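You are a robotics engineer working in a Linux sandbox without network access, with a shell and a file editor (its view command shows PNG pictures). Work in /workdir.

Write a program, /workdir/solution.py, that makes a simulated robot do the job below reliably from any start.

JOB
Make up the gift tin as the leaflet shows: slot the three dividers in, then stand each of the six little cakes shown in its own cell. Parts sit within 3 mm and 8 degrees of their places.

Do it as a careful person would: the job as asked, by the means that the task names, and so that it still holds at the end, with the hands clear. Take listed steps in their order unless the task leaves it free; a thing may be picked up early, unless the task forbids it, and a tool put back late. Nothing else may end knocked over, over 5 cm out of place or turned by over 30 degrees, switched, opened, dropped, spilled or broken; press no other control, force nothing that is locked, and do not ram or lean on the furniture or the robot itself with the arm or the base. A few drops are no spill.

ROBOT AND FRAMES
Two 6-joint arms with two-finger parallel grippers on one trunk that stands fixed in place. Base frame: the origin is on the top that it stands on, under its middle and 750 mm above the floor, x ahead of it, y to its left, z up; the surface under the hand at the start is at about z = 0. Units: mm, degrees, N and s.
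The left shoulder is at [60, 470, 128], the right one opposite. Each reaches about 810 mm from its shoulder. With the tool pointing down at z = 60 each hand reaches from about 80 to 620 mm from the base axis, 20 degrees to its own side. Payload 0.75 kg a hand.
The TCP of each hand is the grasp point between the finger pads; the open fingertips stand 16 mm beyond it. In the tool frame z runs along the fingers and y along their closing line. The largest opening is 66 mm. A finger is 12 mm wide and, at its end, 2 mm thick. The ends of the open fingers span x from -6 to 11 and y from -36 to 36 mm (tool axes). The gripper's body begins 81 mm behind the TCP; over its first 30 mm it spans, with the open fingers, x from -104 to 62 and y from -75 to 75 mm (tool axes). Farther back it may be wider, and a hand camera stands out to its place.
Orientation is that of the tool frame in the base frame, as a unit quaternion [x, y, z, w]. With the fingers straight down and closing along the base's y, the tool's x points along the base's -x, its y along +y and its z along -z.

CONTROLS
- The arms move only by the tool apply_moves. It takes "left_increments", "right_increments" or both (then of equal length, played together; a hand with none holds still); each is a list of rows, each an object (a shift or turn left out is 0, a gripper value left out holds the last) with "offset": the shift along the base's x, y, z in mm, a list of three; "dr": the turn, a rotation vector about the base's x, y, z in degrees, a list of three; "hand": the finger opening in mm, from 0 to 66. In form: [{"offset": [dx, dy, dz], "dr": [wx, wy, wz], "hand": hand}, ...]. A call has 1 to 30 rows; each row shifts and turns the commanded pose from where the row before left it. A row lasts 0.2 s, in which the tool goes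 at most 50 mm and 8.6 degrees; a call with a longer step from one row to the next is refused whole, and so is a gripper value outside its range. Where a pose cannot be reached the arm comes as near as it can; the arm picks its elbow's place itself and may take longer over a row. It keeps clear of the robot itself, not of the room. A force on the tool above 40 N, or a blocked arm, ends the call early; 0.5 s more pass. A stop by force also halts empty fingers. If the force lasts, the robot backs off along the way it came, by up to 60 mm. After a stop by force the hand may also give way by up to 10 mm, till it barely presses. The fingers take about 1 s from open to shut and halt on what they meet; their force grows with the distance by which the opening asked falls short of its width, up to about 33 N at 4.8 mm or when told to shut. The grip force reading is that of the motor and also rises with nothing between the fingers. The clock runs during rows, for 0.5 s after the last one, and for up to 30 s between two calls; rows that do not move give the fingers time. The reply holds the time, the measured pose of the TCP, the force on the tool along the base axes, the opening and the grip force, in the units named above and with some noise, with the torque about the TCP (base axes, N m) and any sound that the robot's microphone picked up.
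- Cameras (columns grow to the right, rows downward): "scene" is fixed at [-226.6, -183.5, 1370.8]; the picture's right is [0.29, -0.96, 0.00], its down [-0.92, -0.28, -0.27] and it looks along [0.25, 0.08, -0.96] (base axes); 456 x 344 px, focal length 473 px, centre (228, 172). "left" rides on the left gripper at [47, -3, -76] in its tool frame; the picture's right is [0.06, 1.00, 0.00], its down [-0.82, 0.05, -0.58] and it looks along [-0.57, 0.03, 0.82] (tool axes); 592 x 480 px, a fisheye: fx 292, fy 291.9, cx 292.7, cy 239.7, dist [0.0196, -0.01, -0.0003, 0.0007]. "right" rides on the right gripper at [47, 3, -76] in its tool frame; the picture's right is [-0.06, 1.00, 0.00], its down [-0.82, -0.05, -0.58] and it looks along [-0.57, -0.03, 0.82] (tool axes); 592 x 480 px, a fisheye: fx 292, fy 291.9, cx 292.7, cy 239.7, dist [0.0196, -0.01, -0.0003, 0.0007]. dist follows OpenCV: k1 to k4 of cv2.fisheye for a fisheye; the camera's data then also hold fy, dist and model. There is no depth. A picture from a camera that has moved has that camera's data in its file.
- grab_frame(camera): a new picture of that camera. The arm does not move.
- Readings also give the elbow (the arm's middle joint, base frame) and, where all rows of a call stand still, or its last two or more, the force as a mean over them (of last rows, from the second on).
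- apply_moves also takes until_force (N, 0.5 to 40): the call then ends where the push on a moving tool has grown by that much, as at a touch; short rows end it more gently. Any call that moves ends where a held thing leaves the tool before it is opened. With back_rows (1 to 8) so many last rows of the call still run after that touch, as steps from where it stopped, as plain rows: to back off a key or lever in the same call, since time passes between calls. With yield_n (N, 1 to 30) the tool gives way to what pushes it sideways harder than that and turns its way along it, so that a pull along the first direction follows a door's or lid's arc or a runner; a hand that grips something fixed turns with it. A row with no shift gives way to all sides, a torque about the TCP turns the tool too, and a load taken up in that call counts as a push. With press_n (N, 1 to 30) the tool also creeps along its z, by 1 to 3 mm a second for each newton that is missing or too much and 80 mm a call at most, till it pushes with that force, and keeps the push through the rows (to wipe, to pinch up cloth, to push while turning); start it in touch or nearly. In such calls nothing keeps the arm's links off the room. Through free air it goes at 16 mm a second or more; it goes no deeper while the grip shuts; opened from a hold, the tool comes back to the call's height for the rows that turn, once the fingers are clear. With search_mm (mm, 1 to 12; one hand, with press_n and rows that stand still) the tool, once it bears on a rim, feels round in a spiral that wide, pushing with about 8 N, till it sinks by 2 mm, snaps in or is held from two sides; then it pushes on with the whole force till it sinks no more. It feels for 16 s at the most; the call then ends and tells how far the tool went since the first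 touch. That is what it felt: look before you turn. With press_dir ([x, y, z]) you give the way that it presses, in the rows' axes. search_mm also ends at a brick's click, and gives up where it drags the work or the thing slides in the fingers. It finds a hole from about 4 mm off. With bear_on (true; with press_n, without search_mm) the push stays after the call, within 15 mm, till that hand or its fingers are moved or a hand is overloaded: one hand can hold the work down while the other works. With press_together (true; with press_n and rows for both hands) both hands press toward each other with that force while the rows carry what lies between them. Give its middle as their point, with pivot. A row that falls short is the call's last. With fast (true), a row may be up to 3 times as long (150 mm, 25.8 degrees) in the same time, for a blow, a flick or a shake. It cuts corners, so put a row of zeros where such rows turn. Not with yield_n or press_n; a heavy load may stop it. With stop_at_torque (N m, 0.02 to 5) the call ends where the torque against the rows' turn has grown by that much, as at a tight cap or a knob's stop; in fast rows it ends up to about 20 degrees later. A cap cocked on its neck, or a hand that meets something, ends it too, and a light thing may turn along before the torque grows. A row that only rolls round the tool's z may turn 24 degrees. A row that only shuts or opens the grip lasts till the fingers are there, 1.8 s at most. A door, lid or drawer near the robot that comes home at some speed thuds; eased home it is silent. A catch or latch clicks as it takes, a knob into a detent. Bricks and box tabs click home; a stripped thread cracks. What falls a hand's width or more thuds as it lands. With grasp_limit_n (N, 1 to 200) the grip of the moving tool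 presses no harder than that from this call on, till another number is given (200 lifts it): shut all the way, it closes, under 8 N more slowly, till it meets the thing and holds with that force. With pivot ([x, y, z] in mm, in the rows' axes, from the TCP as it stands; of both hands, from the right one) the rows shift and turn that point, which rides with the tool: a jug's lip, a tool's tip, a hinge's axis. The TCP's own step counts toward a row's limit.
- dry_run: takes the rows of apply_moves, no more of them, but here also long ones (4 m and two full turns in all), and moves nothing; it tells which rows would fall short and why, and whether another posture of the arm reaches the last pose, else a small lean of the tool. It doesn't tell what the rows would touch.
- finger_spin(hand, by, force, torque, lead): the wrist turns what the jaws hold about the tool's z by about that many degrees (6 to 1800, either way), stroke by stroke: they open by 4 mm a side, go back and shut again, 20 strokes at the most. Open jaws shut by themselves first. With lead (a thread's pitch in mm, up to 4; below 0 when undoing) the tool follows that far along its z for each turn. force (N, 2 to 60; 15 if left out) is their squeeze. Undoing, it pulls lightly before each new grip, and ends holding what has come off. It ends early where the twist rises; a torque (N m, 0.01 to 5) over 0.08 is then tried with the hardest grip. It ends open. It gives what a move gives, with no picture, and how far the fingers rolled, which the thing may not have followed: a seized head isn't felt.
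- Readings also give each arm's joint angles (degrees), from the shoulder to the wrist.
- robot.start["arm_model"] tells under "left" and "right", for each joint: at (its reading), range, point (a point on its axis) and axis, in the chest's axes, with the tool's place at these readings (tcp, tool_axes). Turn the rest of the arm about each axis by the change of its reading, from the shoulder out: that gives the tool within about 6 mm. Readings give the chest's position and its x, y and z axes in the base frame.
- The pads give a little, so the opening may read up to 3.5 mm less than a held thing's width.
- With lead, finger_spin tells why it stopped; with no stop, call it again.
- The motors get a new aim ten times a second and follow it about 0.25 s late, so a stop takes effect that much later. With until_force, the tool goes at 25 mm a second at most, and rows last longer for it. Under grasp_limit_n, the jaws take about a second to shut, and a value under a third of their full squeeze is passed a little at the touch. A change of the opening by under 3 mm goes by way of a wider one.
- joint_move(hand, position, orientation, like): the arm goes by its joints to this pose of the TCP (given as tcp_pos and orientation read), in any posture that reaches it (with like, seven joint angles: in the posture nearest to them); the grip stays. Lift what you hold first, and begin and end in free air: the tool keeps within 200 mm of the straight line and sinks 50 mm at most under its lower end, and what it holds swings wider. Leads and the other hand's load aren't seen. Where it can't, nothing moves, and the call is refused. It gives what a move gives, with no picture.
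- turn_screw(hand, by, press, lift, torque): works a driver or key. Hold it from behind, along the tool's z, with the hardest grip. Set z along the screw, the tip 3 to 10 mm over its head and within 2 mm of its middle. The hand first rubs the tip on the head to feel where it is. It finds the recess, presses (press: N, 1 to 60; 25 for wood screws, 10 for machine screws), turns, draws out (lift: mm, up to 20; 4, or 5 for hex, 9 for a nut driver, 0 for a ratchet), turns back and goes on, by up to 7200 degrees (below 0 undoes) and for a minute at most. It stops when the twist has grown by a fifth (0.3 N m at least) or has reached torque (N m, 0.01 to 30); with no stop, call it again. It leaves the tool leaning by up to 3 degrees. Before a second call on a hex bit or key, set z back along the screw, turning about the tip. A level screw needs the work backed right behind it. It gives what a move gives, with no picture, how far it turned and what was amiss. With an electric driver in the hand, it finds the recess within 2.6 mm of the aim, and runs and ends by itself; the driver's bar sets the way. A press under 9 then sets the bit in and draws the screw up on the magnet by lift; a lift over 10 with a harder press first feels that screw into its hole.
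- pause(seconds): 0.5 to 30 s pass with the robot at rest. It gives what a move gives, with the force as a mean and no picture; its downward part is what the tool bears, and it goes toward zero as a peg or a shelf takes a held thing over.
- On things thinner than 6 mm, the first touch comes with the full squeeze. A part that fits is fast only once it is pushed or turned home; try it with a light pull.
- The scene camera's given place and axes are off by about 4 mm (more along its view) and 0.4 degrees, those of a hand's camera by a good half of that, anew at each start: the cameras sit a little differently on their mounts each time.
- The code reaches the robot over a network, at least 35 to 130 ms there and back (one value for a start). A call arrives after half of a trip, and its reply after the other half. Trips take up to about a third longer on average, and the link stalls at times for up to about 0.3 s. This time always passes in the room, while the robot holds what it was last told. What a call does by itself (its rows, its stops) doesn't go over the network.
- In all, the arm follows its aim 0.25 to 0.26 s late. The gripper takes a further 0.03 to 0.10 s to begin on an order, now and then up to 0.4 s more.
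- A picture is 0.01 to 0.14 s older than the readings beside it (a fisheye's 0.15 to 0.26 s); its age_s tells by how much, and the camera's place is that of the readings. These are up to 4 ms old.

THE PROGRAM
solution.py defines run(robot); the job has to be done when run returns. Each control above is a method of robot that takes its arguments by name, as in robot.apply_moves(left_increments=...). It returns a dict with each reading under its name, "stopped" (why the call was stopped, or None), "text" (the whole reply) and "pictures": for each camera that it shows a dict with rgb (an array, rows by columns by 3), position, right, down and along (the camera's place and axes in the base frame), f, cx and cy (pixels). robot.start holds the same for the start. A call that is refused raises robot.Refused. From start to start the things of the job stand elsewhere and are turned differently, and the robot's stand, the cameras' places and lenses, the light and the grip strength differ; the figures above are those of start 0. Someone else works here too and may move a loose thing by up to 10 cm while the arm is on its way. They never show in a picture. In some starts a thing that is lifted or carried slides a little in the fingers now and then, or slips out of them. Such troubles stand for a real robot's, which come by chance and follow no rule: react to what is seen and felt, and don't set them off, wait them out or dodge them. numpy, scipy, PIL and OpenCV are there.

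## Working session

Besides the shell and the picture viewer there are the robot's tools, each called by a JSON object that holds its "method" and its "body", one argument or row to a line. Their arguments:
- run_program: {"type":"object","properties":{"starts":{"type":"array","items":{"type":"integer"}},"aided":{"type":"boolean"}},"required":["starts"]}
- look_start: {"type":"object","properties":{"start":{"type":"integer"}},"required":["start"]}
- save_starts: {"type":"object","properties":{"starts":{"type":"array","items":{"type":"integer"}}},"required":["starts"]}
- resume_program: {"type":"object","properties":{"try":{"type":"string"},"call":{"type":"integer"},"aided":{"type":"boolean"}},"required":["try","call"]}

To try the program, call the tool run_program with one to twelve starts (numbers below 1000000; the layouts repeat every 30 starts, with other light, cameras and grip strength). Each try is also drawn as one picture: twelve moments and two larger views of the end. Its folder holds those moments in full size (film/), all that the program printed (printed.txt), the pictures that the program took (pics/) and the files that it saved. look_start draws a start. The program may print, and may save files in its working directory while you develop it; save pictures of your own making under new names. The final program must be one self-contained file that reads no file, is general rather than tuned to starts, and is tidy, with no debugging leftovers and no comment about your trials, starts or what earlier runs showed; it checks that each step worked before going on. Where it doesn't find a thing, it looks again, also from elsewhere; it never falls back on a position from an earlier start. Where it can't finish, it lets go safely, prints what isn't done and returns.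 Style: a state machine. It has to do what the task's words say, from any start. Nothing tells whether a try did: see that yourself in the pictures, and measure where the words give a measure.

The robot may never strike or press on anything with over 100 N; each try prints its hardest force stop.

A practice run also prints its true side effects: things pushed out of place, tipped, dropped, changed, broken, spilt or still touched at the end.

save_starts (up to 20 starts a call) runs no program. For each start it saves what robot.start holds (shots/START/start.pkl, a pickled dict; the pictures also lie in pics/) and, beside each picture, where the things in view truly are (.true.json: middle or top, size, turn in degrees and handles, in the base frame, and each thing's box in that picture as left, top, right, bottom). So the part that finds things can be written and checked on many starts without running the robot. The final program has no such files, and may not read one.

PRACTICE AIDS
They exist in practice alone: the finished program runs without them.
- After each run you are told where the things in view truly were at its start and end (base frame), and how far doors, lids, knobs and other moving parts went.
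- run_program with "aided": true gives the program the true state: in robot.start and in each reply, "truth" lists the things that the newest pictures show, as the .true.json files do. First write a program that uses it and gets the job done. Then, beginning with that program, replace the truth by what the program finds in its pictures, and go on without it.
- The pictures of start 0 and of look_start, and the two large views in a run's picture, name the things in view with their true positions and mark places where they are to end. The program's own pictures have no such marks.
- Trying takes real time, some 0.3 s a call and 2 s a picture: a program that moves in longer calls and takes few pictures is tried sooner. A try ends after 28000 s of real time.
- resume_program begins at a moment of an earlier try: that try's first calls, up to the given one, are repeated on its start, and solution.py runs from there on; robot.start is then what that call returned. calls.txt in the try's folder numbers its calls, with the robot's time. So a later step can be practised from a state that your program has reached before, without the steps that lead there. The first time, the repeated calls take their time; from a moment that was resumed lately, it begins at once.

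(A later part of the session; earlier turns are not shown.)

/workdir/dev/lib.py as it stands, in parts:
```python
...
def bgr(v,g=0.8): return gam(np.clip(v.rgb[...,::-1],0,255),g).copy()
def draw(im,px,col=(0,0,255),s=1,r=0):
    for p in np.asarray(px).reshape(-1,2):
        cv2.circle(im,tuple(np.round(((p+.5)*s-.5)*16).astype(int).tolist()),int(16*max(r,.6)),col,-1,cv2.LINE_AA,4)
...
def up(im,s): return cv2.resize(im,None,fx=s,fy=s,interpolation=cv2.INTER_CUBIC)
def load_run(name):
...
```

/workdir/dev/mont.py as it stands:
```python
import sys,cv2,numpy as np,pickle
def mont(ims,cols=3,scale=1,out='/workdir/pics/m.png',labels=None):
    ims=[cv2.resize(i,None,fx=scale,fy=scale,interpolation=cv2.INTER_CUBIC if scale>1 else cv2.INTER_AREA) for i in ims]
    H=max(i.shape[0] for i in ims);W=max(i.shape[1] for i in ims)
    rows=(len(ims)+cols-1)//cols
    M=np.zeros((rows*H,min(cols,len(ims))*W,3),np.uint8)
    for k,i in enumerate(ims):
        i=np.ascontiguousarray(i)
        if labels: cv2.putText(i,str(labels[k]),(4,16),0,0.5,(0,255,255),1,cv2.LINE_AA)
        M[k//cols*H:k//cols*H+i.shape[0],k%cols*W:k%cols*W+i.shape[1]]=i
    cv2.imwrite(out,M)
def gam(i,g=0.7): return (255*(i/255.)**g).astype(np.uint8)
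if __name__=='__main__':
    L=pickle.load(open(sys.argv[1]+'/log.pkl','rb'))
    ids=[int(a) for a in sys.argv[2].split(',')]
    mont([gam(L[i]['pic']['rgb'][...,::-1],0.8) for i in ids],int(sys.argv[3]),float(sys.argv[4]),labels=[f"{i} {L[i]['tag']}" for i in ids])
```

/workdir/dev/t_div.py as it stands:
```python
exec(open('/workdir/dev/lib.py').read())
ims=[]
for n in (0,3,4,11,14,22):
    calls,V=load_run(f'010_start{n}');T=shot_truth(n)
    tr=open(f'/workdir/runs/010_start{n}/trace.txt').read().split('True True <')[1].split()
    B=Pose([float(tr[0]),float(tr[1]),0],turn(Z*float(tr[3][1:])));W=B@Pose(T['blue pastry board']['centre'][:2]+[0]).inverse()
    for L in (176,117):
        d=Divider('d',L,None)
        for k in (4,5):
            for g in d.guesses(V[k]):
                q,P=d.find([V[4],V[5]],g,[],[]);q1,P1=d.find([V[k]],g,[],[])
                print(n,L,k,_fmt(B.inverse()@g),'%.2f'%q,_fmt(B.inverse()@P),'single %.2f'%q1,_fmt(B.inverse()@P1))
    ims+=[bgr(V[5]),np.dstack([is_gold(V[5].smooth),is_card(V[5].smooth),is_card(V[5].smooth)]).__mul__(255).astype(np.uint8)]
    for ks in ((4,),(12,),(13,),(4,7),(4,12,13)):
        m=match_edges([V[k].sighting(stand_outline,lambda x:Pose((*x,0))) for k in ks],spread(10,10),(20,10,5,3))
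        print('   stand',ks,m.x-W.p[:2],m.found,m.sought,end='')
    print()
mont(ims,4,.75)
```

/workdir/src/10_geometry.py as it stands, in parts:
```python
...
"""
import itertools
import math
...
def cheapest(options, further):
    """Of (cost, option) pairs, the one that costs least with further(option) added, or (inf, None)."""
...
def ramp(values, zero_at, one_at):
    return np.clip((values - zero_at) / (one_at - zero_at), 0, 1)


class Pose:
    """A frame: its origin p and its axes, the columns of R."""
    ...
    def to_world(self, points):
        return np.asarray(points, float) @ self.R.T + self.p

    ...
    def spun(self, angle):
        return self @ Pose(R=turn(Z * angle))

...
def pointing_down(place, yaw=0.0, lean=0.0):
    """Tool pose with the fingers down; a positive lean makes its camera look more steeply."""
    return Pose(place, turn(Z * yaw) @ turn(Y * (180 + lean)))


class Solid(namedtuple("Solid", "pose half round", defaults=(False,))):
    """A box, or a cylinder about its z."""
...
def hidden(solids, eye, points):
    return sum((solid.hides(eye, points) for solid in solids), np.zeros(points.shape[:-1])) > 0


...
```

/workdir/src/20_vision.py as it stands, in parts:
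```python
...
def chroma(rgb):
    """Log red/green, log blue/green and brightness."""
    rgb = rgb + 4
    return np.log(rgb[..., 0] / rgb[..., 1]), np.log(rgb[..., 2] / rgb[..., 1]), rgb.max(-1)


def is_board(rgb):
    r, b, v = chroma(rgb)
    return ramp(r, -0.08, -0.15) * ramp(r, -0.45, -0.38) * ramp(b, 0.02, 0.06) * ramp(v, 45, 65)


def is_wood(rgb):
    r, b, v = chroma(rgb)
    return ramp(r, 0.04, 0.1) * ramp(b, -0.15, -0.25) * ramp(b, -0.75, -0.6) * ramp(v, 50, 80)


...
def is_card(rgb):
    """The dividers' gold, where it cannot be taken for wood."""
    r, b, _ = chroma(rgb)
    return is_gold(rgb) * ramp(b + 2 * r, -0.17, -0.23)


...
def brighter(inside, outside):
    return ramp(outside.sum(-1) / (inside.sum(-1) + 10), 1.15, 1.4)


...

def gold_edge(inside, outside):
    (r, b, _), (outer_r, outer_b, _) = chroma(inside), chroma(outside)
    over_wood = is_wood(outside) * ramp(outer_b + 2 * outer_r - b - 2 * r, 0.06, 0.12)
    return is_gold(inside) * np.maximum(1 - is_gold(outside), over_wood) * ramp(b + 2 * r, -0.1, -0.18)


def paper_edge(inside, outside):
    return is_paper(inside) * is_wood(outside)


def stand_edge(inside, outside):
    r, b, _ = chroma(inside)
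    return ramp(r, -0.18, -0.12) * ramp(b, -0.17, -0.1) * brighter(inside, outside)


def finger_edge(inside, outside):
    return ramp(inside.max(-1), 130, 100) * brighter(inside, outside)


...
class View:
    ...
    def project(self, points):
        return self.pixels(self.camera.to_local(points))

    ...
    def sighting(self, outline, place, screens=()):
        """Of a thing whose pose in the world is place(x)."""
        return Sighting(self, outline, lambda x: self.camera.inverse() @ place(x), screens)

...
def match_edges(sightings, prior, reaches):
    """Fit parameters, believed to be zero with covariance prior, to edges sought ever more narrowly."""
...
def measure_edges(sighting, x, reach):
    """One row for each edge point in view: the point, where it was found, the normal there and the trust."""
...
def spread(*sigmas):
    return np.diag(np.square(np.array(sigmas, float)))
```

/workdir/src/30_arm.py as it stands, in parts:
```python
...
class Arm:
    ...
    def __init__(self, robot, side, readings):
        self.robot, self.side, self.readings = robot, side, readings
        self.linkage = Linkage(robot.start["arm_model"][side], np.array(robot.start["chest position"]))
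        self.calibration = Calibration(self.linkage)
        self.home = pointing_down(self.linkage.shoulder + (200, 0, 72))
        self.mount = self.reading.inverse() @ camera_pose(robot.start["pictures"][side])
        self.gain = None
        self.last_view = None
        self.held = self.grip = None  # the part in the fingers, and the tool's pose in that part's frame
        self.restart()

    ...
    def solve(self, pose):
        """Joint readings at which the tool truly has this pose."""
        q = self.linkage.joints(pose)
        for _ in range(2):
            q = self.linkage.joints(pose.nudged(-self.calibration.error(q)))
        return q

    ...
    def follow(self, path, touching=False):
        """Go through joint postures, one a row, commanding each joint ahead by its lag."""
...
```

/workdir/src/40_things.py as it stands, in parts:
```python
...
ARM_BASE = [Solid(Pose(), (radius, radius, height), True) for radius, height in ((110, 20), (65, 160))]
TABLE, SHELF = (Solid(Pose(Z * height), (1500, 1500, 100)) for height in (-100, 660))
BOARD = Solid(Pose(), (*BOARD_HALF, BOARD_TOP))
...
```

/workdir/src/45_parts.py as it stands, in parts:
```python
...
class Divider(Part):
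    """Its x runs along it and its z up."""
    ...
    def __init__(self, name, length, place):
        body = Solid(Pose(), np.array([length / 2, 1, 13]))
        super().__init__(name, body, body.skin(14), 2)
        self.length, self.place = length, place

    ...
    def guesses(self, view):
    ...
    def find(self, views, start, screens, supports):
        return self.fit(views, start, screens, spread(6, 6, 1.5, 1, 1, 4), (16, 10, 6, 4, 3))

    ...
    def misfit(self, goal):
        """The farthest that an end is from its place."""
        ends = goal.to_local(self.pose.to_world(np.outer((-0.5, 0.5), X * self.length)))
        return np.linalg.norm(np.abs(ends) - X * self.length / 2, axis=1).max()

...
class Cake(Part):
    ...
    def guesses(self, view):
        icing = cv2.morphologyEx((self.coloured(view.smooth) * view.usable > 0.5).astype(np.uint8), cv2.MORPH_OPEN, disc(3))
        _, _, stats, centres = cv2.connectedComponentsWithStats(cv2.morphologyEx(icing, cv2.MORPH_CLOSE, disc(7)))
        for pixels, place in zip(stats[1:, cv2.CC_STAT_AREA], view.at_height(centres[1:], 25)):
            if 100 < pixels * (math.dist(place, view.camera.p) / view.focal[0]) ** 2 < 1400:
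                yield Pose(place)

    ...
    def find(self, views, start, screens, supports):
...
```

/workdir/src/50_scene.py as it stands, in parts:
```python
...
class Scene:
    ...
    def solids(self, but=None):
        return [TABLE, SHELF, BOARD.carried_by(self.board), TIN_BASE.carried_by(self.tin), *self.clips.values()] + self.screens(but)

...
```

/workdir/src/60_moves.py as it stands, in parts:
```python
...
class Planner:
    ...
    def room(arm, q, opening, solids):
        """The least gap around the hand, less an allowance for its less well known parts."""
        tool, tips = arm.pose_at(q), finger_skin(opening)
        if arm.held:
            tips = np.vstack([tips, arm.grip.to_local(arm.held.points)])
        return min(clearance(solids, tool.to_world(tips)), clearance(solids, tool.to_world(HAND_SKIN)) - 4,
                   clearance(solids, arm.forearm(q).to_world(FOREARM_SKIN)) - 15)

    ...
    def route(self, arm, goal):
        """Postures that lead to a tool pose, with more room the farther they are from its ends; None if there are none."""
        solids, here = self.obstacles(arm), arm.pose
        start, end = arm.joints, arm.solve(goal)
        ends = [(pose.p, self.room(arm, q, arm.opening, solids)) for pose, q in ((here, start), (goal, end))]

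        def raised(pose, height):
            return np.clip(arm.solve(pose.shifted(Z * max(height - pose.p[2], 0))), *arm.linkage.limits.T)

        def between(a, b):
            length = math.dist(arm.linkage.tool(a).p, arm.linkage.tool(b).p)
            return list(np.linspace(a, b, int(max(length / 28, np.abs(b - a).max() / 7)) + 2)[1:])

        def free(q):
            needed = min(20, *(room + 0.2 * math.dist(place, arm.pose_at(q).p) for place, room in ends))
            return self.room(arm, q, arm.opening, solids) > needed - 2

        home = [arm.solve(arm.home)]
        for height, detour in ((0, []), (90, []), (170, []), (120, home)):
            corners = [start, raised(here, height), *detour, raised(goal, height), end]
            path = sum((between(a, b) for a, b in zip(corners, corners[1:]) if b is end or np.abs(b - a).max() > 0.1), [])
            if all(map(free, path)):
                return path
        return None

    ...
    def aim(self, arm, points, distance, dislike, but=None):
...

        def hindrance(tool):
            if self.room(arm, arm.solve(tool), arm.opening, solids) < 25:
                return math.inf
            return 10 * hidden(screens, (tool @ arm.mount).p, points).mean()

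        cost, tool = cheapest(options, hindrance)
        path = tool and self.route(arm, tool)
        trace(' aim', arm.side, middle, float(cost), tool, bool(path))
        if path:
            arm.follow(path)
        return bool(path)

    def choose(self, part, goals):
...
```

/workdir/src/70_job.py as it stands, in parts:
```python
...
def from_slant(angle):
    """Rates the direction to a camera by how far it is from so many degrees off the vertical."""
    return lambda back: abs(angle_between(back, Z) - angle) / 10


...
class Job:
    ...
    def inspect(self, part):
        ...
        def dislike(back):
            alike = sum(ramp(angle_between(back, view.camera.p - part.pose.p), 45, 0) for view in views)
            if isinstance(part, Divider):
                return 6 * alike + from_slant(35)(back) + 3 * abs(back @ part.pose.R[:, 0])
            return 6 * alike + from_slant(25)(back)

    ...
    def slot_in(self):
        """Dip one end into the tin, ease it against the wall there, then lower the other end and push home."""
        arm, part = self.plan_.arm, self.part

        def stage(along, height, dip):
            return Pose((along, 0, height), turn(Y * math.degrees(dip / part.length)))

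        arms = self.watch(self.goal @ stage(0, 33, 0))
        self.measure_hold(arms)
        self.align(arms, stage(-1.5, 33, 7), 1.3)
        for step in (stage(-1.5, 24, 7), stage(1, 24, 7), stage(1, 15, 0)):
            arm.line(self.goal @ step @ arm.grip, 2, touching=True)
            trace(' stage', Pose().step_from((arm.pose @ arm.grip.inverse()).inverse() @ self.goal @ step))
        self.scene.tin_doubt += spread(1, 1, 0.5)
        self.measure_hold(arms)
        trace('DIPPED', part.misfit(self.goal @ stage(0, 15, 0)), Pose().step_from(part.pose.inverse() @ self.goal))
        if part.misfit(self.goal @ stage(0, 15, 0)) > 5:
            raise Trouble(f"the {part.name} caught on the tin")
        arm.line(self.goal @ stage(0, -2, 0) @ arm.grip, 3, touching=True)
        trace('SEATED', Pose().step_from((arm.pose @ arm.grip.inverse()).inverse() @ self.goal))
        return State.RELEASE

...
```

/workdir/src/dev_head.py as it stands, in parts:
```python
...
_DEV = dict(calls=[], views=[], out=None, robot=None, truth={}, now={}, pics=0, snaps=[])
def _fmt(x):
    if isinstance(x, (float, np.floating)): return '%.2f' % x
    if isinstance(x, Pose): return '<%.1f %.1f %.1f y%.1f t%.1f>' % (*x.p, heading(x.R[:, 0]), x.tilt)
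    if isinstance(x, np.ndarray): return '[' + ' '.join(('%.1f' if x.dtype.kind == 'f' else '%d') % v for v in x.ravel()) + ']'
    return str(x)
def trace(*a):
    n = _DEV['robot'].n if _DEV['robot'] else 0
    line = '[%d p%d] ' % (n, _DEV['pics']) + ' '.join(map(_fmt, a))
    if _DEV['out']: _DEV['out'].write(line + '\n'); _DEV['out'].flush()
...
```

```bash
cd /workdir && grep -v "  cake\|locate\|panel\|STATE" runs/011_start2/trace.txt | cut -c1-190 | head -120
```

```text
[5 p3] BOARD <289.9 15.0 0.0 y-0.1 t0.0>
[7 p4] look l [-1.2 0.6 -0.1 -0.3 5.5 -0.1 0.2 -2.6 7.7] [104 164] [117 215]
[9 p5] look l [-0.2 0.1 -0.0 -2.1 -0.3 -0.2 -0.1 0.0 -0.1] [84 239] [90 343]
[9 p5]  aim left [-0.0 0.0 20.0] 7.24 <80.9 78.5 190.8 y45.0 t145.0> True
[11 p6] look l [0.0 0.0 0.0 -0.7 0.8 -0.6 0.2 0.2 0.2] [55 0] [55 0]
[14 p7] look r [0.0 -0.0 0.1 2.2 5.8 4.5 -2.1 0.2 0.6] [93 220] [106 343]
[16 p8] look r [-0.1 0.0 0.0 0.2 -0.1 0.0 0.0 -0.0 -0.1] [105 195] [133 343]
[16 p8]  aim right [-0.0 0.0 20.0] 7.29 <75.8 -75.6 188.5 y-45.0 t145.0> True
[18 p9] look r [-0.0 0.0 0.0 0.5 -0.2 -0.3 -0.0 0.0 -0.2] [29 0] [60 1]
[19 p9] stand [-1.9 10.6] [0 0 0 0 14 28] [1 14 28 0 14 28]
[19 p9]   divider [0.3 -0.2 0.8 0.4 0.3 0.1] [110 142 80] [154 160 160]
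[19 p9]   divider [0.7 -0.4 0.4 0.8 -0.0 0.1] [102] [120]
[19 p9]   divider [-3.4 -0.9 -0.3 -1.2 0.1 0.4] [53] [120]
[19 p9]   divider [-3.4 -0.9 -0.3 -1.2 0.1 0.4] [53] [120]
[19 p9]  aim left [459.9 54.8 0.0] 12.55 <360.9 56.4 156.2 y180.0 t145.0> True
[21 p10] look l [0.2 -0.1 -0.1 -1.1 0.2 -1.6 0.2 -0.0 -0.3] [64 65] [64 92]
[21 p10] leaflet 1.79 <476.7 -19.8 0.0 y-2.0 t0.0> [-3.3 9.5 0.2] [116] [133]
[22 p10]  aim right [501.4 -137.3 61.9] 2.50 <417.6 -137.5 134.6 y180.0 t145.0> True
[24 p11] look r [0.0 0.0 0.0 -0.7 -0.2 -0.2 -0.1 0.0 0.1] [37 0] [38 0]
[25 p11]  aim left [290.7 179.4 21.8] 2.98 <292.3 201.7 136.5 y90.0 t160.0> True
[27 p12] look l [-0.1 -0.1 0.0 1.4 1.2 1.0 -0.1 -0.2 0.0] [119 231] [119 343]
[27 p12]  aim left [290.7 179.4 21.8] 3.79 <289.0 157.0 136.5 y-90.0 t160.0> True
[30 p13] look l [0.0 -0.0 0.0 0.2 -0.4 0.0 -0.1 -0.1 0.1] [51 3] [64 3]
[30 p13]   divider [0.1 -0.5 0.4 -0.8 -0.4 -0.0] [142 134] [160 160]
[30 p13] MISFIT long divider 117.28 <165.4 0.0 -2.8 y90.1 t0.4>
[30 p13]  choose long divider 1.87 162
[30 p13] PLAN left <293.7 179.8 38.2 y-180.0 t179.6> 28 <290.4 11.4 41.0 y89.9 t180.0> <290.4 14.5 25.0 y89.9 t0.0>
[34 p14] look l [0.0 0.2 -0.0 -0.6 0.1 -0.1 0.0 0.1 0.1] [20 43] [20 57]
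[34 p14]   divider [0.4 0.5 0.0 0.5 -0.0 -0.3] [120] [123]
[34 p14]  track long divider <290.2 179.3 22.3 y179.7 t0.2> [-0.4 -0.5 0.0 -0.5 0.0 -0.3] 2.17
[36 p14] GRIP 1.10 33.00 [0.9 -0.2 1.5 -0.1 -0.0 0.0]
[38 p14]  aim right [290.4 14.6 58.0] 4.74 <139.8 -25.9 177.5 y-165.0 t145.0> False
[39 p15]    TRUE long divider [289 7 69] 90 0
[39 p15] look l [-0.0 -0.0 -0.0 0.4 0.2 -0.9 -0.0 -0.0 0.1] [22 79] [27 118]
[39 p15]   divider [0.8 -0.0 0.4 0.6 -0.4 -0.1] [91] [96]
[39 p15]  track long divider <289.6 16.2 70.7 y89.9 t0.6> [0.0 0.8 0.4 0.4 0.6 -0.1] 2.11
[43 p16]    TRUE long divider [290 4 56] 90 3
[43 p16] look l [0.0 0.0 0.0 0.0 0.0 -0.2 0.0 -0.0 -0.0] [24 73] [24 109]
[43 p16]   divider [0.5 -0.0 -0.2 0.1 0.3 -0.0] [92] [96]
[43 p16]  track long divider <290.5 13.5 57.6 y89.9 t2.5> [0.0 0.5 -0.3 -0.3 0.1 -0.0] 2.13
[43 p16] ALIGN 0.86 [0.4 -0.0 -0.4 -0.1 0.3 -0.0]
[44 p16]  stage [0.5 0.2 1.3 0.0 -0.0 -0.0]
[45 p16]  stage [-0.2 0.2 0.2 -0.0 -0.3 -0.1]
[46 p16]  stage [-0.1 -0.4 2.6 -0.1 0.1 0.0]
[47 p17]    TRUE long divider [291 6 41] 90 1
[47 p17] look l [-0.0 -0.3 0.0 0.1 0.4 -0.0 -0.0 -0.0 -0.0] [20 71] [21 100]
[47 p17]   divider [0.3 -0.0 -0.0 -0.0 0.2 0.0] [83] [90]
[47 p17]  track long divider <291.0 16.2 42.5 y90.0 t0.4> [0.0 0.3 -0.0 -0.2 -0.0 0.0] 2.05
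[47 p17] DIPPED 3.66 [1.8 -0.6 17.5 -0.2 0.4 0.0]
[48 p17] SEATED [-0.2 -0.1 1.3 -0.1 0.3 -0.0]
[51 p17]  aim left [290.4 14.3 25.0] 4.80 <312.8 12.6 139.7 y-0.0 t160.0> True
[53 p18]    TRUE long divider [290 3 25] 90 0
[53 p18]    TRUE gift tin [290 4 22] -90 0
[53 p18] look l [0.1 -0.5 0.1 -0.0 0.4 -0.2 0.0 0.1 -0.1] [18 174] [35 299]
[53 p18]  aim left [290.4 14.3 25.0] 5.39 <268.0 15.9 139.7 y180.0 t160.0> True
[56 p19] look l [0.2 -0.3 -0.1 -0.4 0.2 -0.6 -0.0 -0.1 0.0] [33 182] [43 297]
[56 p19]   divider [-1.3 -0.2 1.3 0.3 -0.1 0.0] [68 103] [120 120]
[56 p19] MISFIT long divider 1.51 <-0.6 0.1 1.3 y0.0 t0.3>
[56 p19]  aim left [290.6 229.0 21.4] 3.10 <289.0 206.6 136.1 y-90.0 t160.0> True
[58 p20] look l [0.0 0.0 0.0 0.1 -0.1 0.1 -0.0 -0.0 -0.0] [51 0] [59 0]
[58 p20]  aim left [290.6 229.0 21.4] 3.73 <292.3 251.4 136.1 y90.0 t160.0> True
[61 p21] look l [-0.1 -0.0 0.1 0.0 0.3 0.4 0.0 -0.0 -0.0] [123 250] [126 343]
[61 p21]   divider [-0.0 -1.1 0.9 -0.8 -0.1 -0.1] [100 99] [120 120]
[61 p21] MISFIT short divider 246.12 <0.0 246.1 -2.7 y-180.0 t0.1>
[61 p21]  choose short divider 2.47 222
[61 p21] PLAN left <315.8 230.1 38.2 y-180.0 t179.9> 28 <315.7 -16.0 41.0 y180.0 t180.0> <290.6 -16.0 25.0 y180.0 t0.0>
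[65 p22] look l [0.0 0.1 -0.0 0.3 -0.2 0.2 -0.0 -0.0 0.0] [22 32] [22 32]
[65 p22]   divider [0.3 0.4 0.0 0.3 0.0 -0.2] [83] [88]
[65 p22]  track short divider <290.3 229.7 22.3 y179.8 t0.4> [-0.3 -0.4 0.0 -0.3 -0.0 -0.2] 2.10
[68 p22] GRIP 1.10 32.90 [-1.3 -0.3 0.0 -0.3 0.1 -0.1]
[70 p22]  aim right [290.6 -15.9 58.0] 5.70 <290.8 -171.9 177.5 y-90.0 t145.0> True
[72 p23]    TRUE long divider [290 4 25] 90 0
[72 p23]    TRUE short divider [289 -27 70] 180 0
[73 p24] look lr [-0.1 0.1 -0.1 0.6 -0.2 0.1 -0.2 -0.1 0.1 0.5 -1.3 0.2 0.0 0.1 -0.1] [14 75 68 132] [14 125 97 204]
[73 p24]   divider [0.4 -0.0 0.9 0.4 -0.4 -0.1] [51 84] [58 107]
[73 p24]  track short divider <288.9 -17.5 71.6 y179.6 t0.5> [-0.4 0.0 0.9 -0.4 0.4 -0.1] 1.82
[76 p25]    TRUE short divider [293 -25 57] -180 4
[77 p26] look lr [-0.0 0.0 -0.0 0.1 0.0 -0.1 0.0 -0.0 -0.1 0.1 -0.0 0.0 -0.0 0.0 0.0] [13 71 73 139] [13 96 96 220]
[77 p26]   divider [0.1 0.0 0.3 0.2 -0.1 0.0] [51 87] [57 107]
[77 p26]  track short divider <292.6 -15.8 58.9 y-179.8 t3.3> [-0.1 -0.0 0.3 -0.2 0.1 -0.0] 1.87
[77 p26] ALIGN 1.24 [-0.7 -0.0 0.8 0.3 -0.1 0.3]
[78 p26]  stage [0.1 0.2 0.2 0.2 0.4 -0.1]
[79 p26]  stage [-0.3 -0.6 -1.4 -0.1 0.1 -0.1]
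[80 p26]  stage [0.3 0.8 1.0 0.1 0.3 0.1]
[81 p27]    TRUE long divider [290 5 25] 90 0
[81 p27]    TRUE short divider [290 -26 39] -180 1
[82 p28] look lr [-0.0 0.0 -0.0 0.1 0.2 0.2 -0.0 -0.0 0.0 0.1 -0.1 0.2 -0.0 0.0 -0.0] [11 53 60 136] [11 71 86 218]
[82 p28]   divider [-0.1 -0.1 0.0 0.1 -0.0 -0.1] [49 66] [56 90]
[82 p28]  track short divider <289.3 -16.4 41.2 y180.0 t0.3> [0.1 0.1 0.0 -0.1 0.0 -0.1] 1.75
[82 p28] DIPPED 1.89 [1.0 0.7 16.2 0.2 0.2 0.1]
[83 p28] SEATED [-0.2 1.6 2.4 0.7 0.1 -0.1]
[87 p28]  aim right [290.4 -15.8 25.0] 5.36 <290.5 -33.3 136.1 y-90.0 t160.0> True
[89 p29]    TRUE long divider [291 3 25] 90 0
[89 p29]    TRUE short divider [291 -27 25] -180 0
[89 p29]    TRUE gift tin [290 3 22] -90 0
[89 p29] look r [0.1 -0.3 0.1 0.8 0.2 -0.5 -0.0 -0.1 0.0] [63 172] [94 325]
[89 p29]  aim right [290.4 -15.8 25.0] 6.73 <281.5 -0.6 136.1 y120.0 t160.0> True
[91 p30] look r [-0.1 -0.2 -0.0 0.8 1.7 0.4 -0.2 -0.0 0.1] [78 175] [80 203]
[91 p30]   divider [-0.3 0.3 1.7 -0.5 0.0 0.1] [48 66] [81 79]
[91 p30] MISFIT short divider 1.73 <0.3 0.2 1.7 y180.0 t0.5>
[92 p30]  aim left [290.3 3.8 17.6] 5.44 <177.9 2.2 268.5 y-0.0 t155.0> True
[95 p31] look l [0.2 -0.0 -0.0 -0.5 -0.2 -0.1 0.2 -0.1 -0.3] [160 169] [161 286]
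[95 p31]  aim left [309.9 15.0 20.0] 4.55 <223.8 36.3 193.4 y-15.0 t155.0> True
[97 p32] look l [0.1 -0.1 -0.0 -0.2 0.3 -0.2 0.1 -0.1 0.1] [146 229] [147 291]
[97 p32]  aim left [139.9 15.2 20.0] 4.78 <160.5 1.3 204.7 y-30.0 t170.0> True
[99 p33] look l [0.0 -0.0 0.0 0.1 -0.1 -0.2 -0.0 0.0 0.1] [54 89] [54 223]
[101 p33]  aim right [309.6 -155.0 20.0] 3.86 <396.1 -178.3 187.5 y165.0 t155.0> True
[103 p34] look r [0.2 -0.2 0.0 -0.2 1.5 0.7 -0.1 0.1 0.1] [65 91] [86 262]
[104 p34]  aim left [310.1 185.0 20.0] 2.99 <395.3 209.5 193.4 y-165.0 t155.0> True
[106 p35] look l [0.1 0.1 -0.0 0.3 -0.7 0.7 -0.2 -0.0 -0.1] [65 117] [87 240]
[106 p35]   divider [-1.2 0.4 -0.3 -0.7 0.1 -0.4] [44] [120]
[107 p35]  aim right [139.6 -154.8 20.0] 3.83 <226.1 -131.8 187.5 y-165.0 t155.0> True
[109 p36] look r [-0.1 -0.2 0.0 0.6 0.4 -0.1 0.1 0.1 -0.1] [76 79] [98 146]
[110 p36]  aim left [140.1 185.2 20.0] 2.95 <226.1 163.8 193.4 y165.0 t155.0> True
[112 p37] look l [-0.0 0.1 0.0 0.1 -0.3 0.1 -0.0 0.0 0.1] [98 93] [98 140]
[112 p37]  aim left [-10.1 15.3 20.0] 4.39 <102.2 17.0 270.9 y180.0 t155.0> True
[114 p38] look l [-0.2 -0.0 -0.0 0.2 0.3 -0.0 -0.0 0.1 0.1] [54 226] [86 339]
[115 p38]  aim right [309.4 -325.0 20.0] 2.93 <395.8 -348.3 187.5 y165.0 t155.0> True
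[117 p39] look r [0.0 0.1 0.0 0.2 0.3 -0.1 -0.1 -0.0 -0.0] [31 42] [61 77]
[117 p39]  aim right [-10.4 -154.7 20.0] 3.13 <52.8 -218.0 187.5 y135.0 t155.0> True
```

View /workdir/runs/011_start2/film.png

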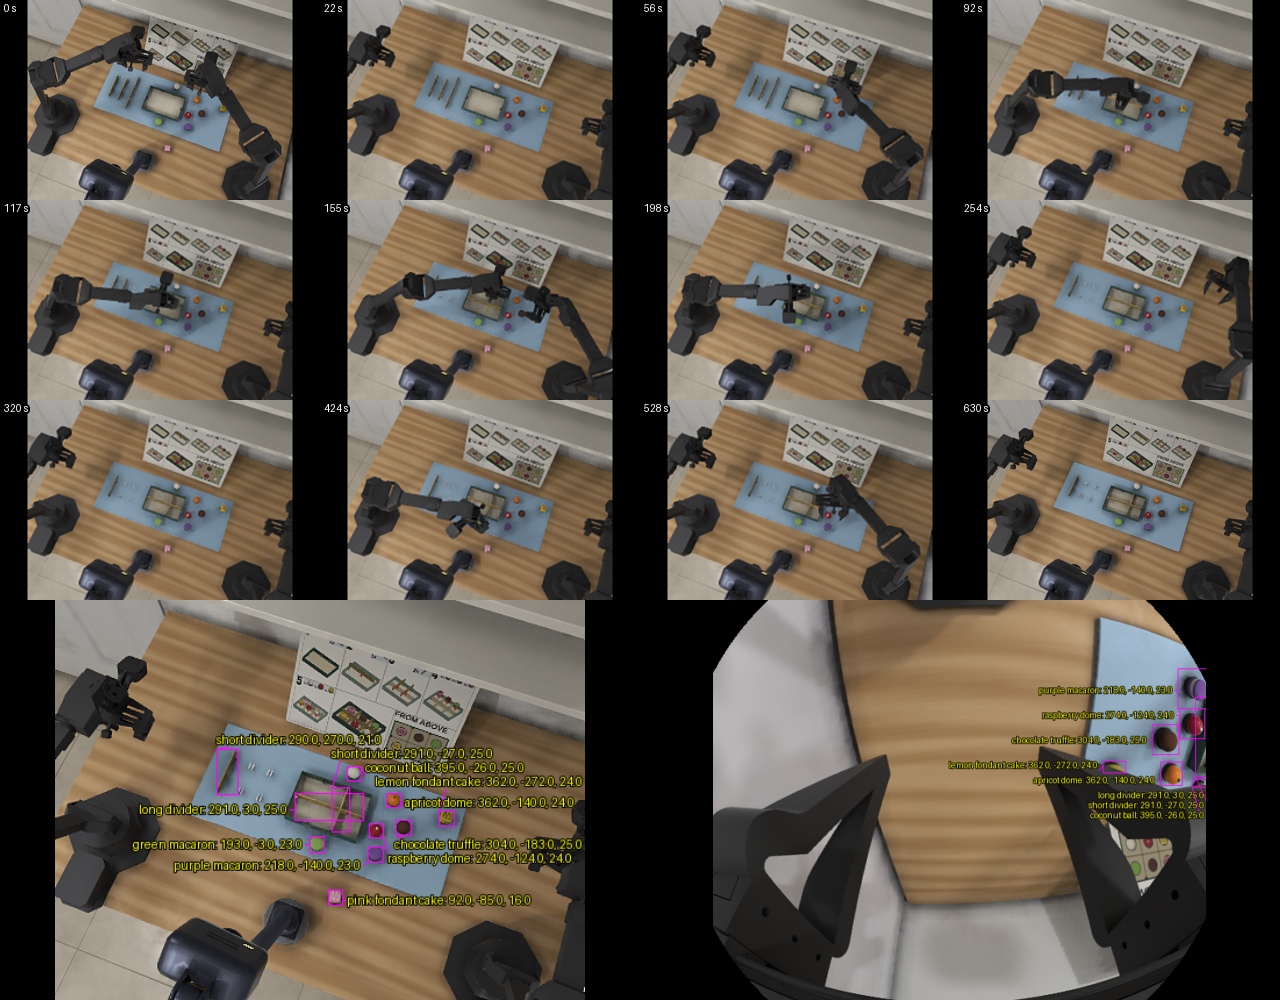

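```bash
cd /workdir && cat > dev/t2.py <<'EOF'
exec(open('/workdir/dev/lib.py').read())
calls,V=load_run('011_start2')
for i,c in enumerate(calls):
    if not isinstance(c[2],str) and c[2].get('stopped'): print(i,c[2]['right_elbow'],c[2]['right_joint angles'],c[2]['right_tcp_pos']);break
print(calls[3][2]['right_elbow'],calls[3][2]['right_joint angles'],calls[0][2]['arm_model']['right']['range'])
ims=[]
for k in (4,35,37):
    v=V[k];ims+=[bgr(v),(np.dstack([v.usable*.3,is_card(v.smooth),is_card(v.smooth)])*255).astype(np.uint8)]
d=Divider('l',176,None)
for k,P in ((12,Pose((290.2,179.3,21))),(13,Pose((290.2,179.3,21))),(19,Pose((290.5,13,25)).spun(90))):
    v=V[k];s=3;im=up(bgr(v),s)
    rows=measure_edges(v.sighting(d.outline,P.moved),np.zeros(6),4)
    draw(im,v.project(P.to_world(rows[:,:3])),(0,0,255),s,1);draw(im,rows[rows[:,7]>.3,3:5],(0,255,0),s,1)
    c=(v.project(P.p)*s).astype(int);ims.append(im[max(c[1]-200,0):c[1]+200,c[0]-60:c[0]+532])
mont(ims,3,1)
EOF
python dev/t2.py; grep -c . runs/011_start2/trace.txt; tail -1 runs/011_start2/trace.txt
```

```text
118 [28.2, -558.0, 418.9] [69.9, -29.0, 0.0, 128.7, 23.4, 69.6, 109.3] [73.2, -217.3, 187.6]
[-39.9, -471.0, 417.2] [0.3, -30.3, 0.0, 123.7, -0.1, 86.5, 0.3] [[-175.0, 175.0], [-104.0, 70.0], [0.0, 0.0], [2.0, 178.0], [-175.0, 175.0], [-105.0, 126.0], [-175.0, 175.0]]
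883
[262 p84] real 480.86 cpu 87.99
```

View /workdir/pics/m.png

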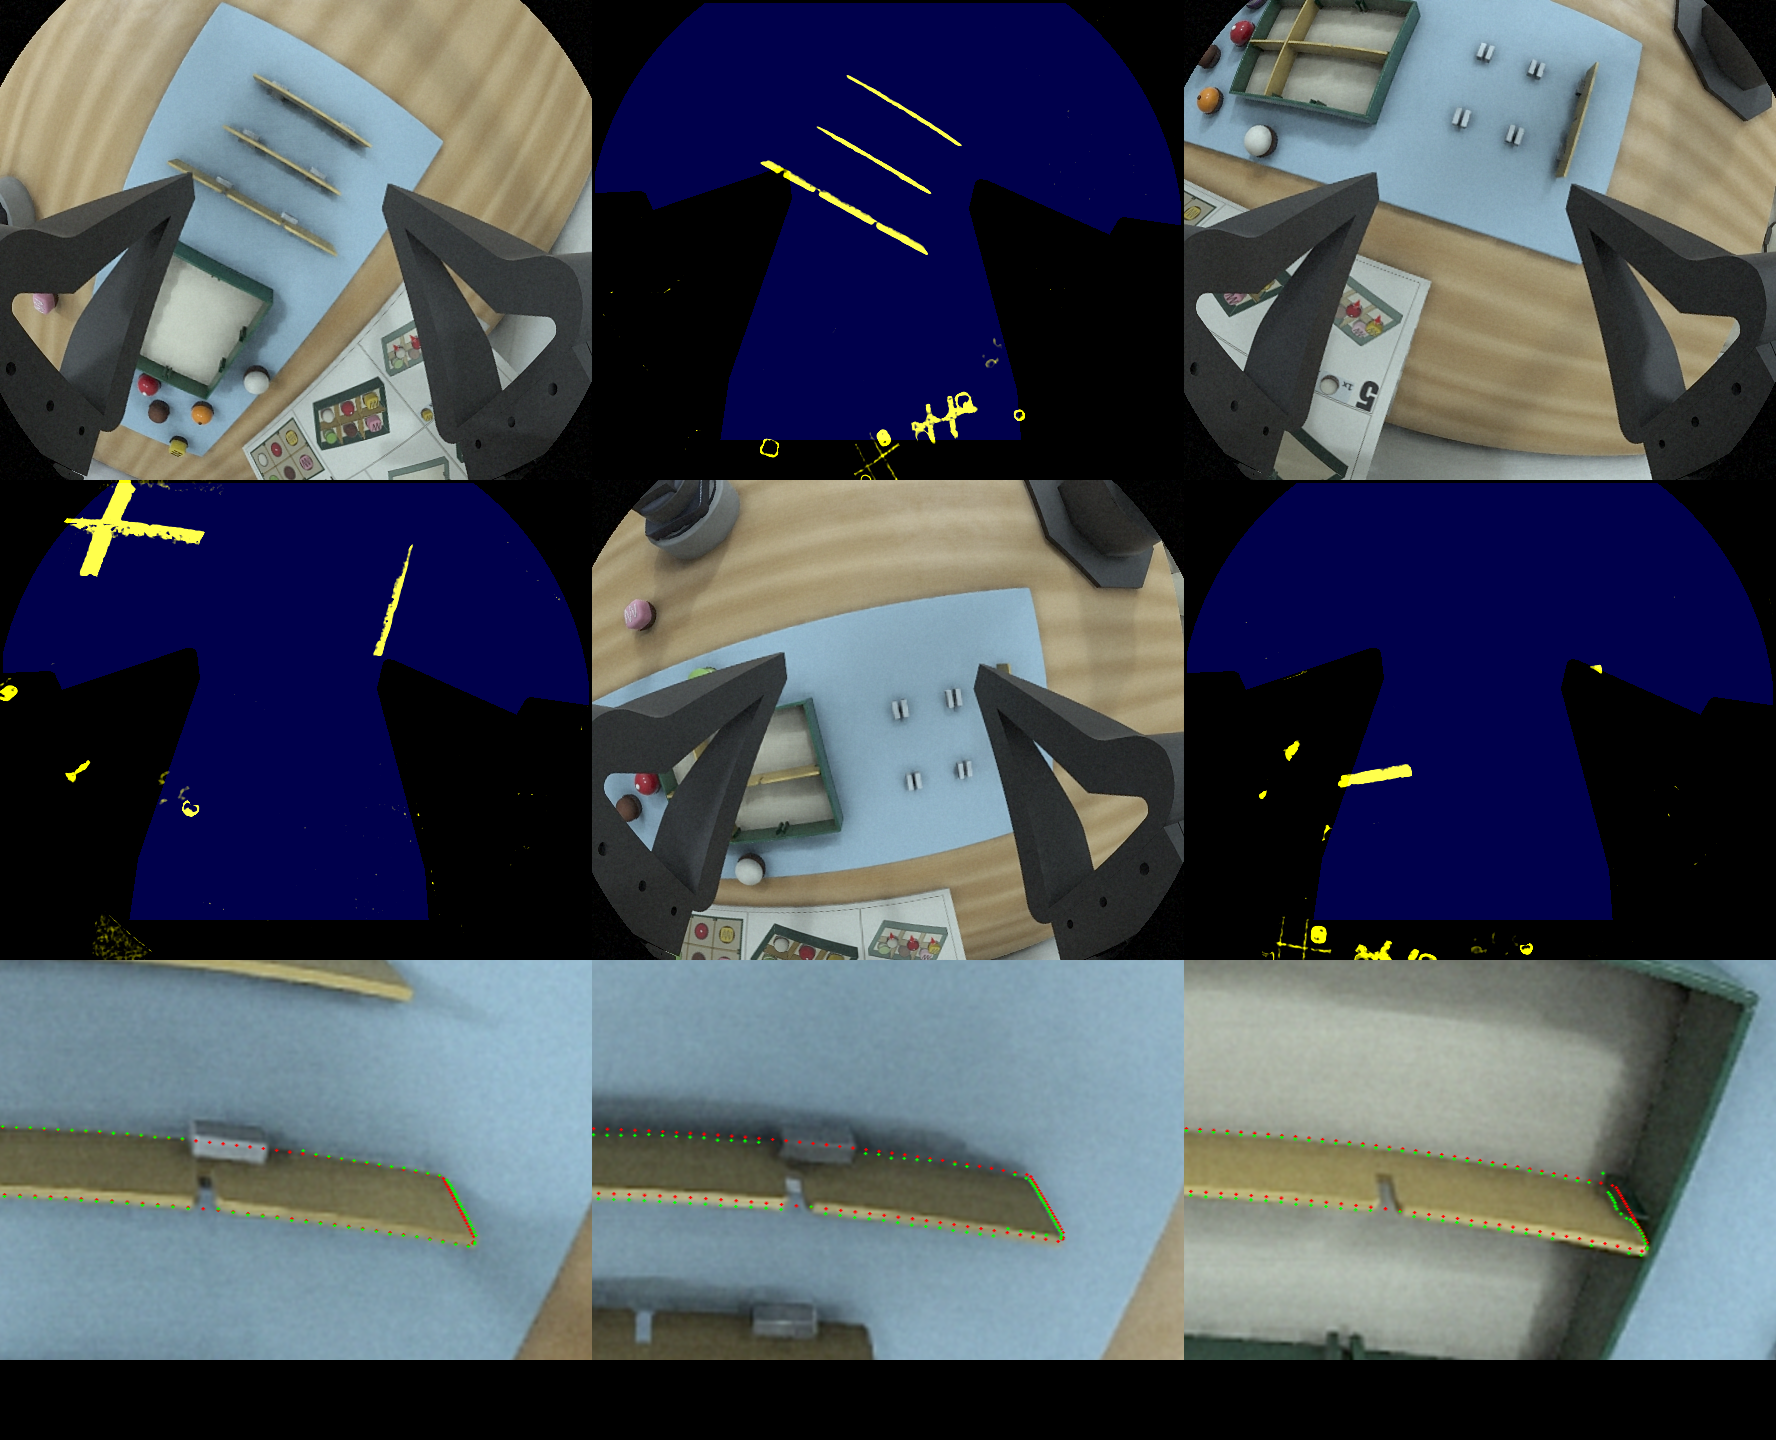

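```bash
cd /workdir && python - <<'EOF'
s=open('src/20_vision.py').read()
a=s.index("def gold_edge");b=s.index("def paper_edge")
s=s[:a]+'''def gold_edge(inside, outside):
    (r, b, _), (outer_r, outer_b, _) = chroma(inside), chroma(outside)
    golden = ramp(r, -0.24, -0.17) * ramp(r, 0.2, 0.14) * ramp(b + 2 * r, -0.1, -0.18) * ramp(b, -0.04, -0.12)
    return np.maximum(golden * ramp(r - b - outer_r + outer_b, 0.1, 0.18), is_card(inside) * is_wood(outside) * (1 - is_card(outside)))


'''+s[b:]
s=s.replace("ramp(b, -0.17, -0.1) * brighter(inside, outside)","ramp(b, -0.17, -0.1) * (is_wood(outside) + is_board(outside) * (1 - is_board(inside)) * ramp(outside.max(-1), 120, 140))")
open('src/20_vision.py','w').write(s)
EOF
cat > dev/t2.py <<'EOF'
exec(open('/workdir/dev/lib.py').read())
calls,V=load_run('011_start2');_DEV['out']=sys.stdout
d=Divider('s',117,None)
for k in (4,35):
    for g in d.guesses(V[k]): print(_fmt(d.find([V[k]],g,[],[])[1]))
m=match_edges([V[k].sighting(stand_outline,lambda x:Pose((*x,0))) for k in (6,9)],spread(8,8),(20,10,5,3));print(m.x,m.found,m.sought)
ims=[]
for k in (6,9):
    v=V[k];s=2;im=up(bgr(v),s);P=Pose((*m.x,0))
    rows=measure_edges(v.sighting(stand_outline,P.moved),np.zeros(6),20)
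    draw(im,v.project(P.to_world(rows[:,:3])),(0,0,255),s,1);draw(im,rows[rows[:,7]>.3,3:5],(0,255,0),s,1)
    ims.append(im[:500,300:900])
mont(ims,3,1)
s=open('dev/t_div.py').read()
s=s.replace("for L in (176,117):","for L in ():").replace("((4,),(12,),(13,),(4,7),(4,12,13))","((4,13),(12,13),(4,12,13))").replace("mont(ims,4,.75)","")
exec(s)
EOF
python dev/t2.py
```

```text
[0 p0]   divider [0.6 -0.4 0.4 0.9 -0.0 0.1] [119] [120]
<290.7 229.1 21.4 y-179.9 t0.9>
[0 p0]   divider [1.1 -0.3 0.2 0.3 -0.0 0.3] [90] [120]
<290.2 280.3 21.2 y-179.9 t0.3>
[0 p0]   divider [-1.0 0.0 -0.6 -1.4 0.2 -0.4] [89] [120]
<290.9 278.9 20.4 y179.4 t1.4>
[-1.48 10.05] [24 15] [28 28]
   stand (4, 13) [10.01  0.99] [14 14] [28 28]   stand (12, 13) [10.05 -6.9 ] [ 6 14] [14 28]   stand (4, 12, 13) [ 2.67 -2.08] [17 11  0] [28 14 17]
   stand (4, 13) [11.12  4.23] [14 14] [14 28]   stand (12, 13) [10.96 -7.62] [ 0 14] [14 28]   stand (4, 12, 13) [11.12  4.23] [14  0 14] [14 14 28]
   stand (4, 13) [10.62  5.38] [14 14] [14 28]   stand (12, 13) [10.93 -2.04] [ 0 14] [14 28]   stand (4, 12, 13) [10.62  5.38] [14  0 14] [14 14 28]
   stand (4, 13) [ 0.28 -1.36] [ 2 28] [ 4 28]   stand (12, 13) [ 0.21 -0.77] [ 7 28] [14 28]   stand (4, 12, 13) [ 0.22 -0.81] [ 0  7 28] [ 3 14 28]
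   stand (4, 13) [10.73  2.9 ] [14 14] [28 28]   stand (12, 13) [10.51 -7.41] [ 4 14] [14 28]   stand (4, 12, 13) [10.72  2.9 ] [14  0 14] [28 14 28]
   stand (4, 13) [-0.67 -1.36] [12 14] [14 15]   stand (12, 13) [-0.57  0.04] [11 14] [14 18]   stand (4, 12, 13) [ 0.01 -0.62] [11 12 14] [14 14 20]
```

View /workdir/pics/m.png

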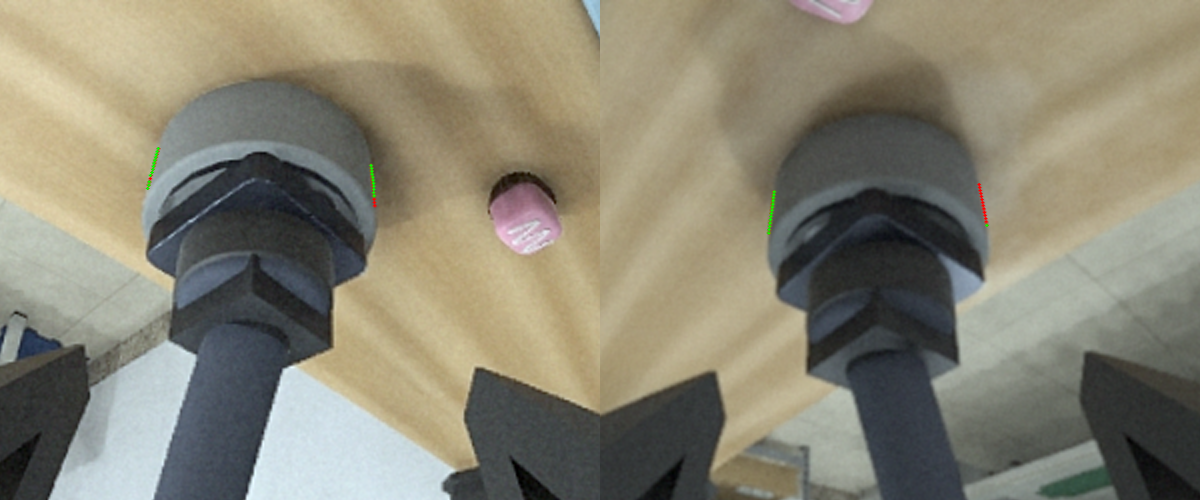

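```bash
cd /workdir && python - <<'EOF'
s=open('src/20_vision.py').read()
a=s.index("def stand_edge");b=s.index("def finger_edge")
s=s[:a]+'''def stand_edge(inside, outside):
    (r, b, _), (outer_r, outer_b, _) = chroma(inside), chroma(outside)
    return ramp(r, -0.16, -0.11) * ramp(r - b, 0.12, 0.06) * ramp(outer_r - outer_b, 0.08, 0.14)


'''+s[b:]
open('src/20_vision.py','w').write(s)

s=open('src/40_things.py').read()
s=s.replace("TABLE, SHELF = (Solid(Pose(Z * height), (1500, 1500, 100)) for height in (-100, 660))",
"""# The table, a shelf above it, and walls that may stand right beside the arms' bases.
ROOM = ([Solid(Pose(Z * z), (1500, 1500, 100)) for z in (-100, 660)]
        + [Solid(Pose(Y * y), (1500, 100, 1500)) for y in (-690, 690)])""")
open('src/40_things.py','w').write(s)
s=open('src/50_scene.py').read()
s=s.replace("[TABLE, SHELF, BOARD","[*ROOM, BOARD")
open('src/50_scene.py','w').write(s)
s=open('src/30_arm.py').read()
s=s.replace("self.home = pointing_down(self.linkage.shoulder + (200, 0, 72))","self.home = pointing_down(self.linkage.shoulder * (1, 0.93, 0) + (230, 0, 180))")
open('src/30_arm.py','w').write(s)

s=open('src/60_moves.py').read()
s=s.replace('''        def between(a, b):''','''        def drawn_in(q):
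            return np.r_[q[0], -6, 95, 0, 80, q[5]]

        def between(a, b):''')
s=s.replace('''        home = [arm.solve(arm.home)]
        for height, detour in ((0, []), (90, []), (170, []), (120, home)):''','''        inside = [drawn_in(start), drawn_in(end)]
        for height, detour in ((0, []), (90, []), (170, []), (90, inside), (170, inside), (120, [arm.solve(arm.home)])):''')
s=s.replace('''        def hindrance(tool):
            if self.room(arm, arm.solve(tool), arm.opening, solids) < 25:
                return math.inf
            return 10 * hidden(screens, (tool @ arm.mount).p, points).mean()

        cost, tool = cheapest(options, hindrance)
        path = tool and self.route(arm, tool)
        trace(' aim', arm.side, middle, float(cost), tool, bool(path))
        if path:
            arm.follow(path)
        return bool(path)
''','''        @functools.cache
        def hindrance(tool):
            if self.room(arm, arm.solve(tool), arm.opening, solids) < 25:
                return math.inf
            return 10 * hidden(screens, (tool @ arm.mount).p, points).mean()

        for _ in range(6):
            cost, tool = cheapest(options, hindrance)
            path = tool and self.route(arm, tool)
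            trace(' aim', arm.side, middle, float(cost), tool, bool(path))
            if path:
                arm.follow(path)
                return True
            options = [option for option in options if tool and math.dist(option[1].p, tool.p) > 50]
        return False
''')
open('src/60_moves.py','w').write(s)
s=open('src/10_geometry.py').read()
s=s.replace("import itertools","import functools\nimport itertools")
open('src/10_geometry.py','w').write(s)
s=open('src/45_parts.py').read()
s=s.replace("body = Solid(Pose(), np.array([length / 2, 1, 13]))","body = Solid(Pose(), np.array([length / 2, 1.1, 13]))")
s=s.replace("return np.linalg.norm(np.abs(ends) - X * self.length / 2, axis=1).max()","return np.linalg.norm((np.abs(ends) - X * self.length / 2) * (1, 1, 0.6), axis=1).max()")
open('src/45_parts.py','w').write(s)
s=open('src/70_job.py').read()
s=s.replace("stage(1, 24, 7), stage(1, 15, 0)","stage(0.7, 24, 7), stage(0.7, 15, 0)").replace("from_slant(35)(back)","from_slant(45)(back)")
open('src/70_job.py','w').write(s)
EOF
sh dev/build.sh
```

```text
(no output)
```

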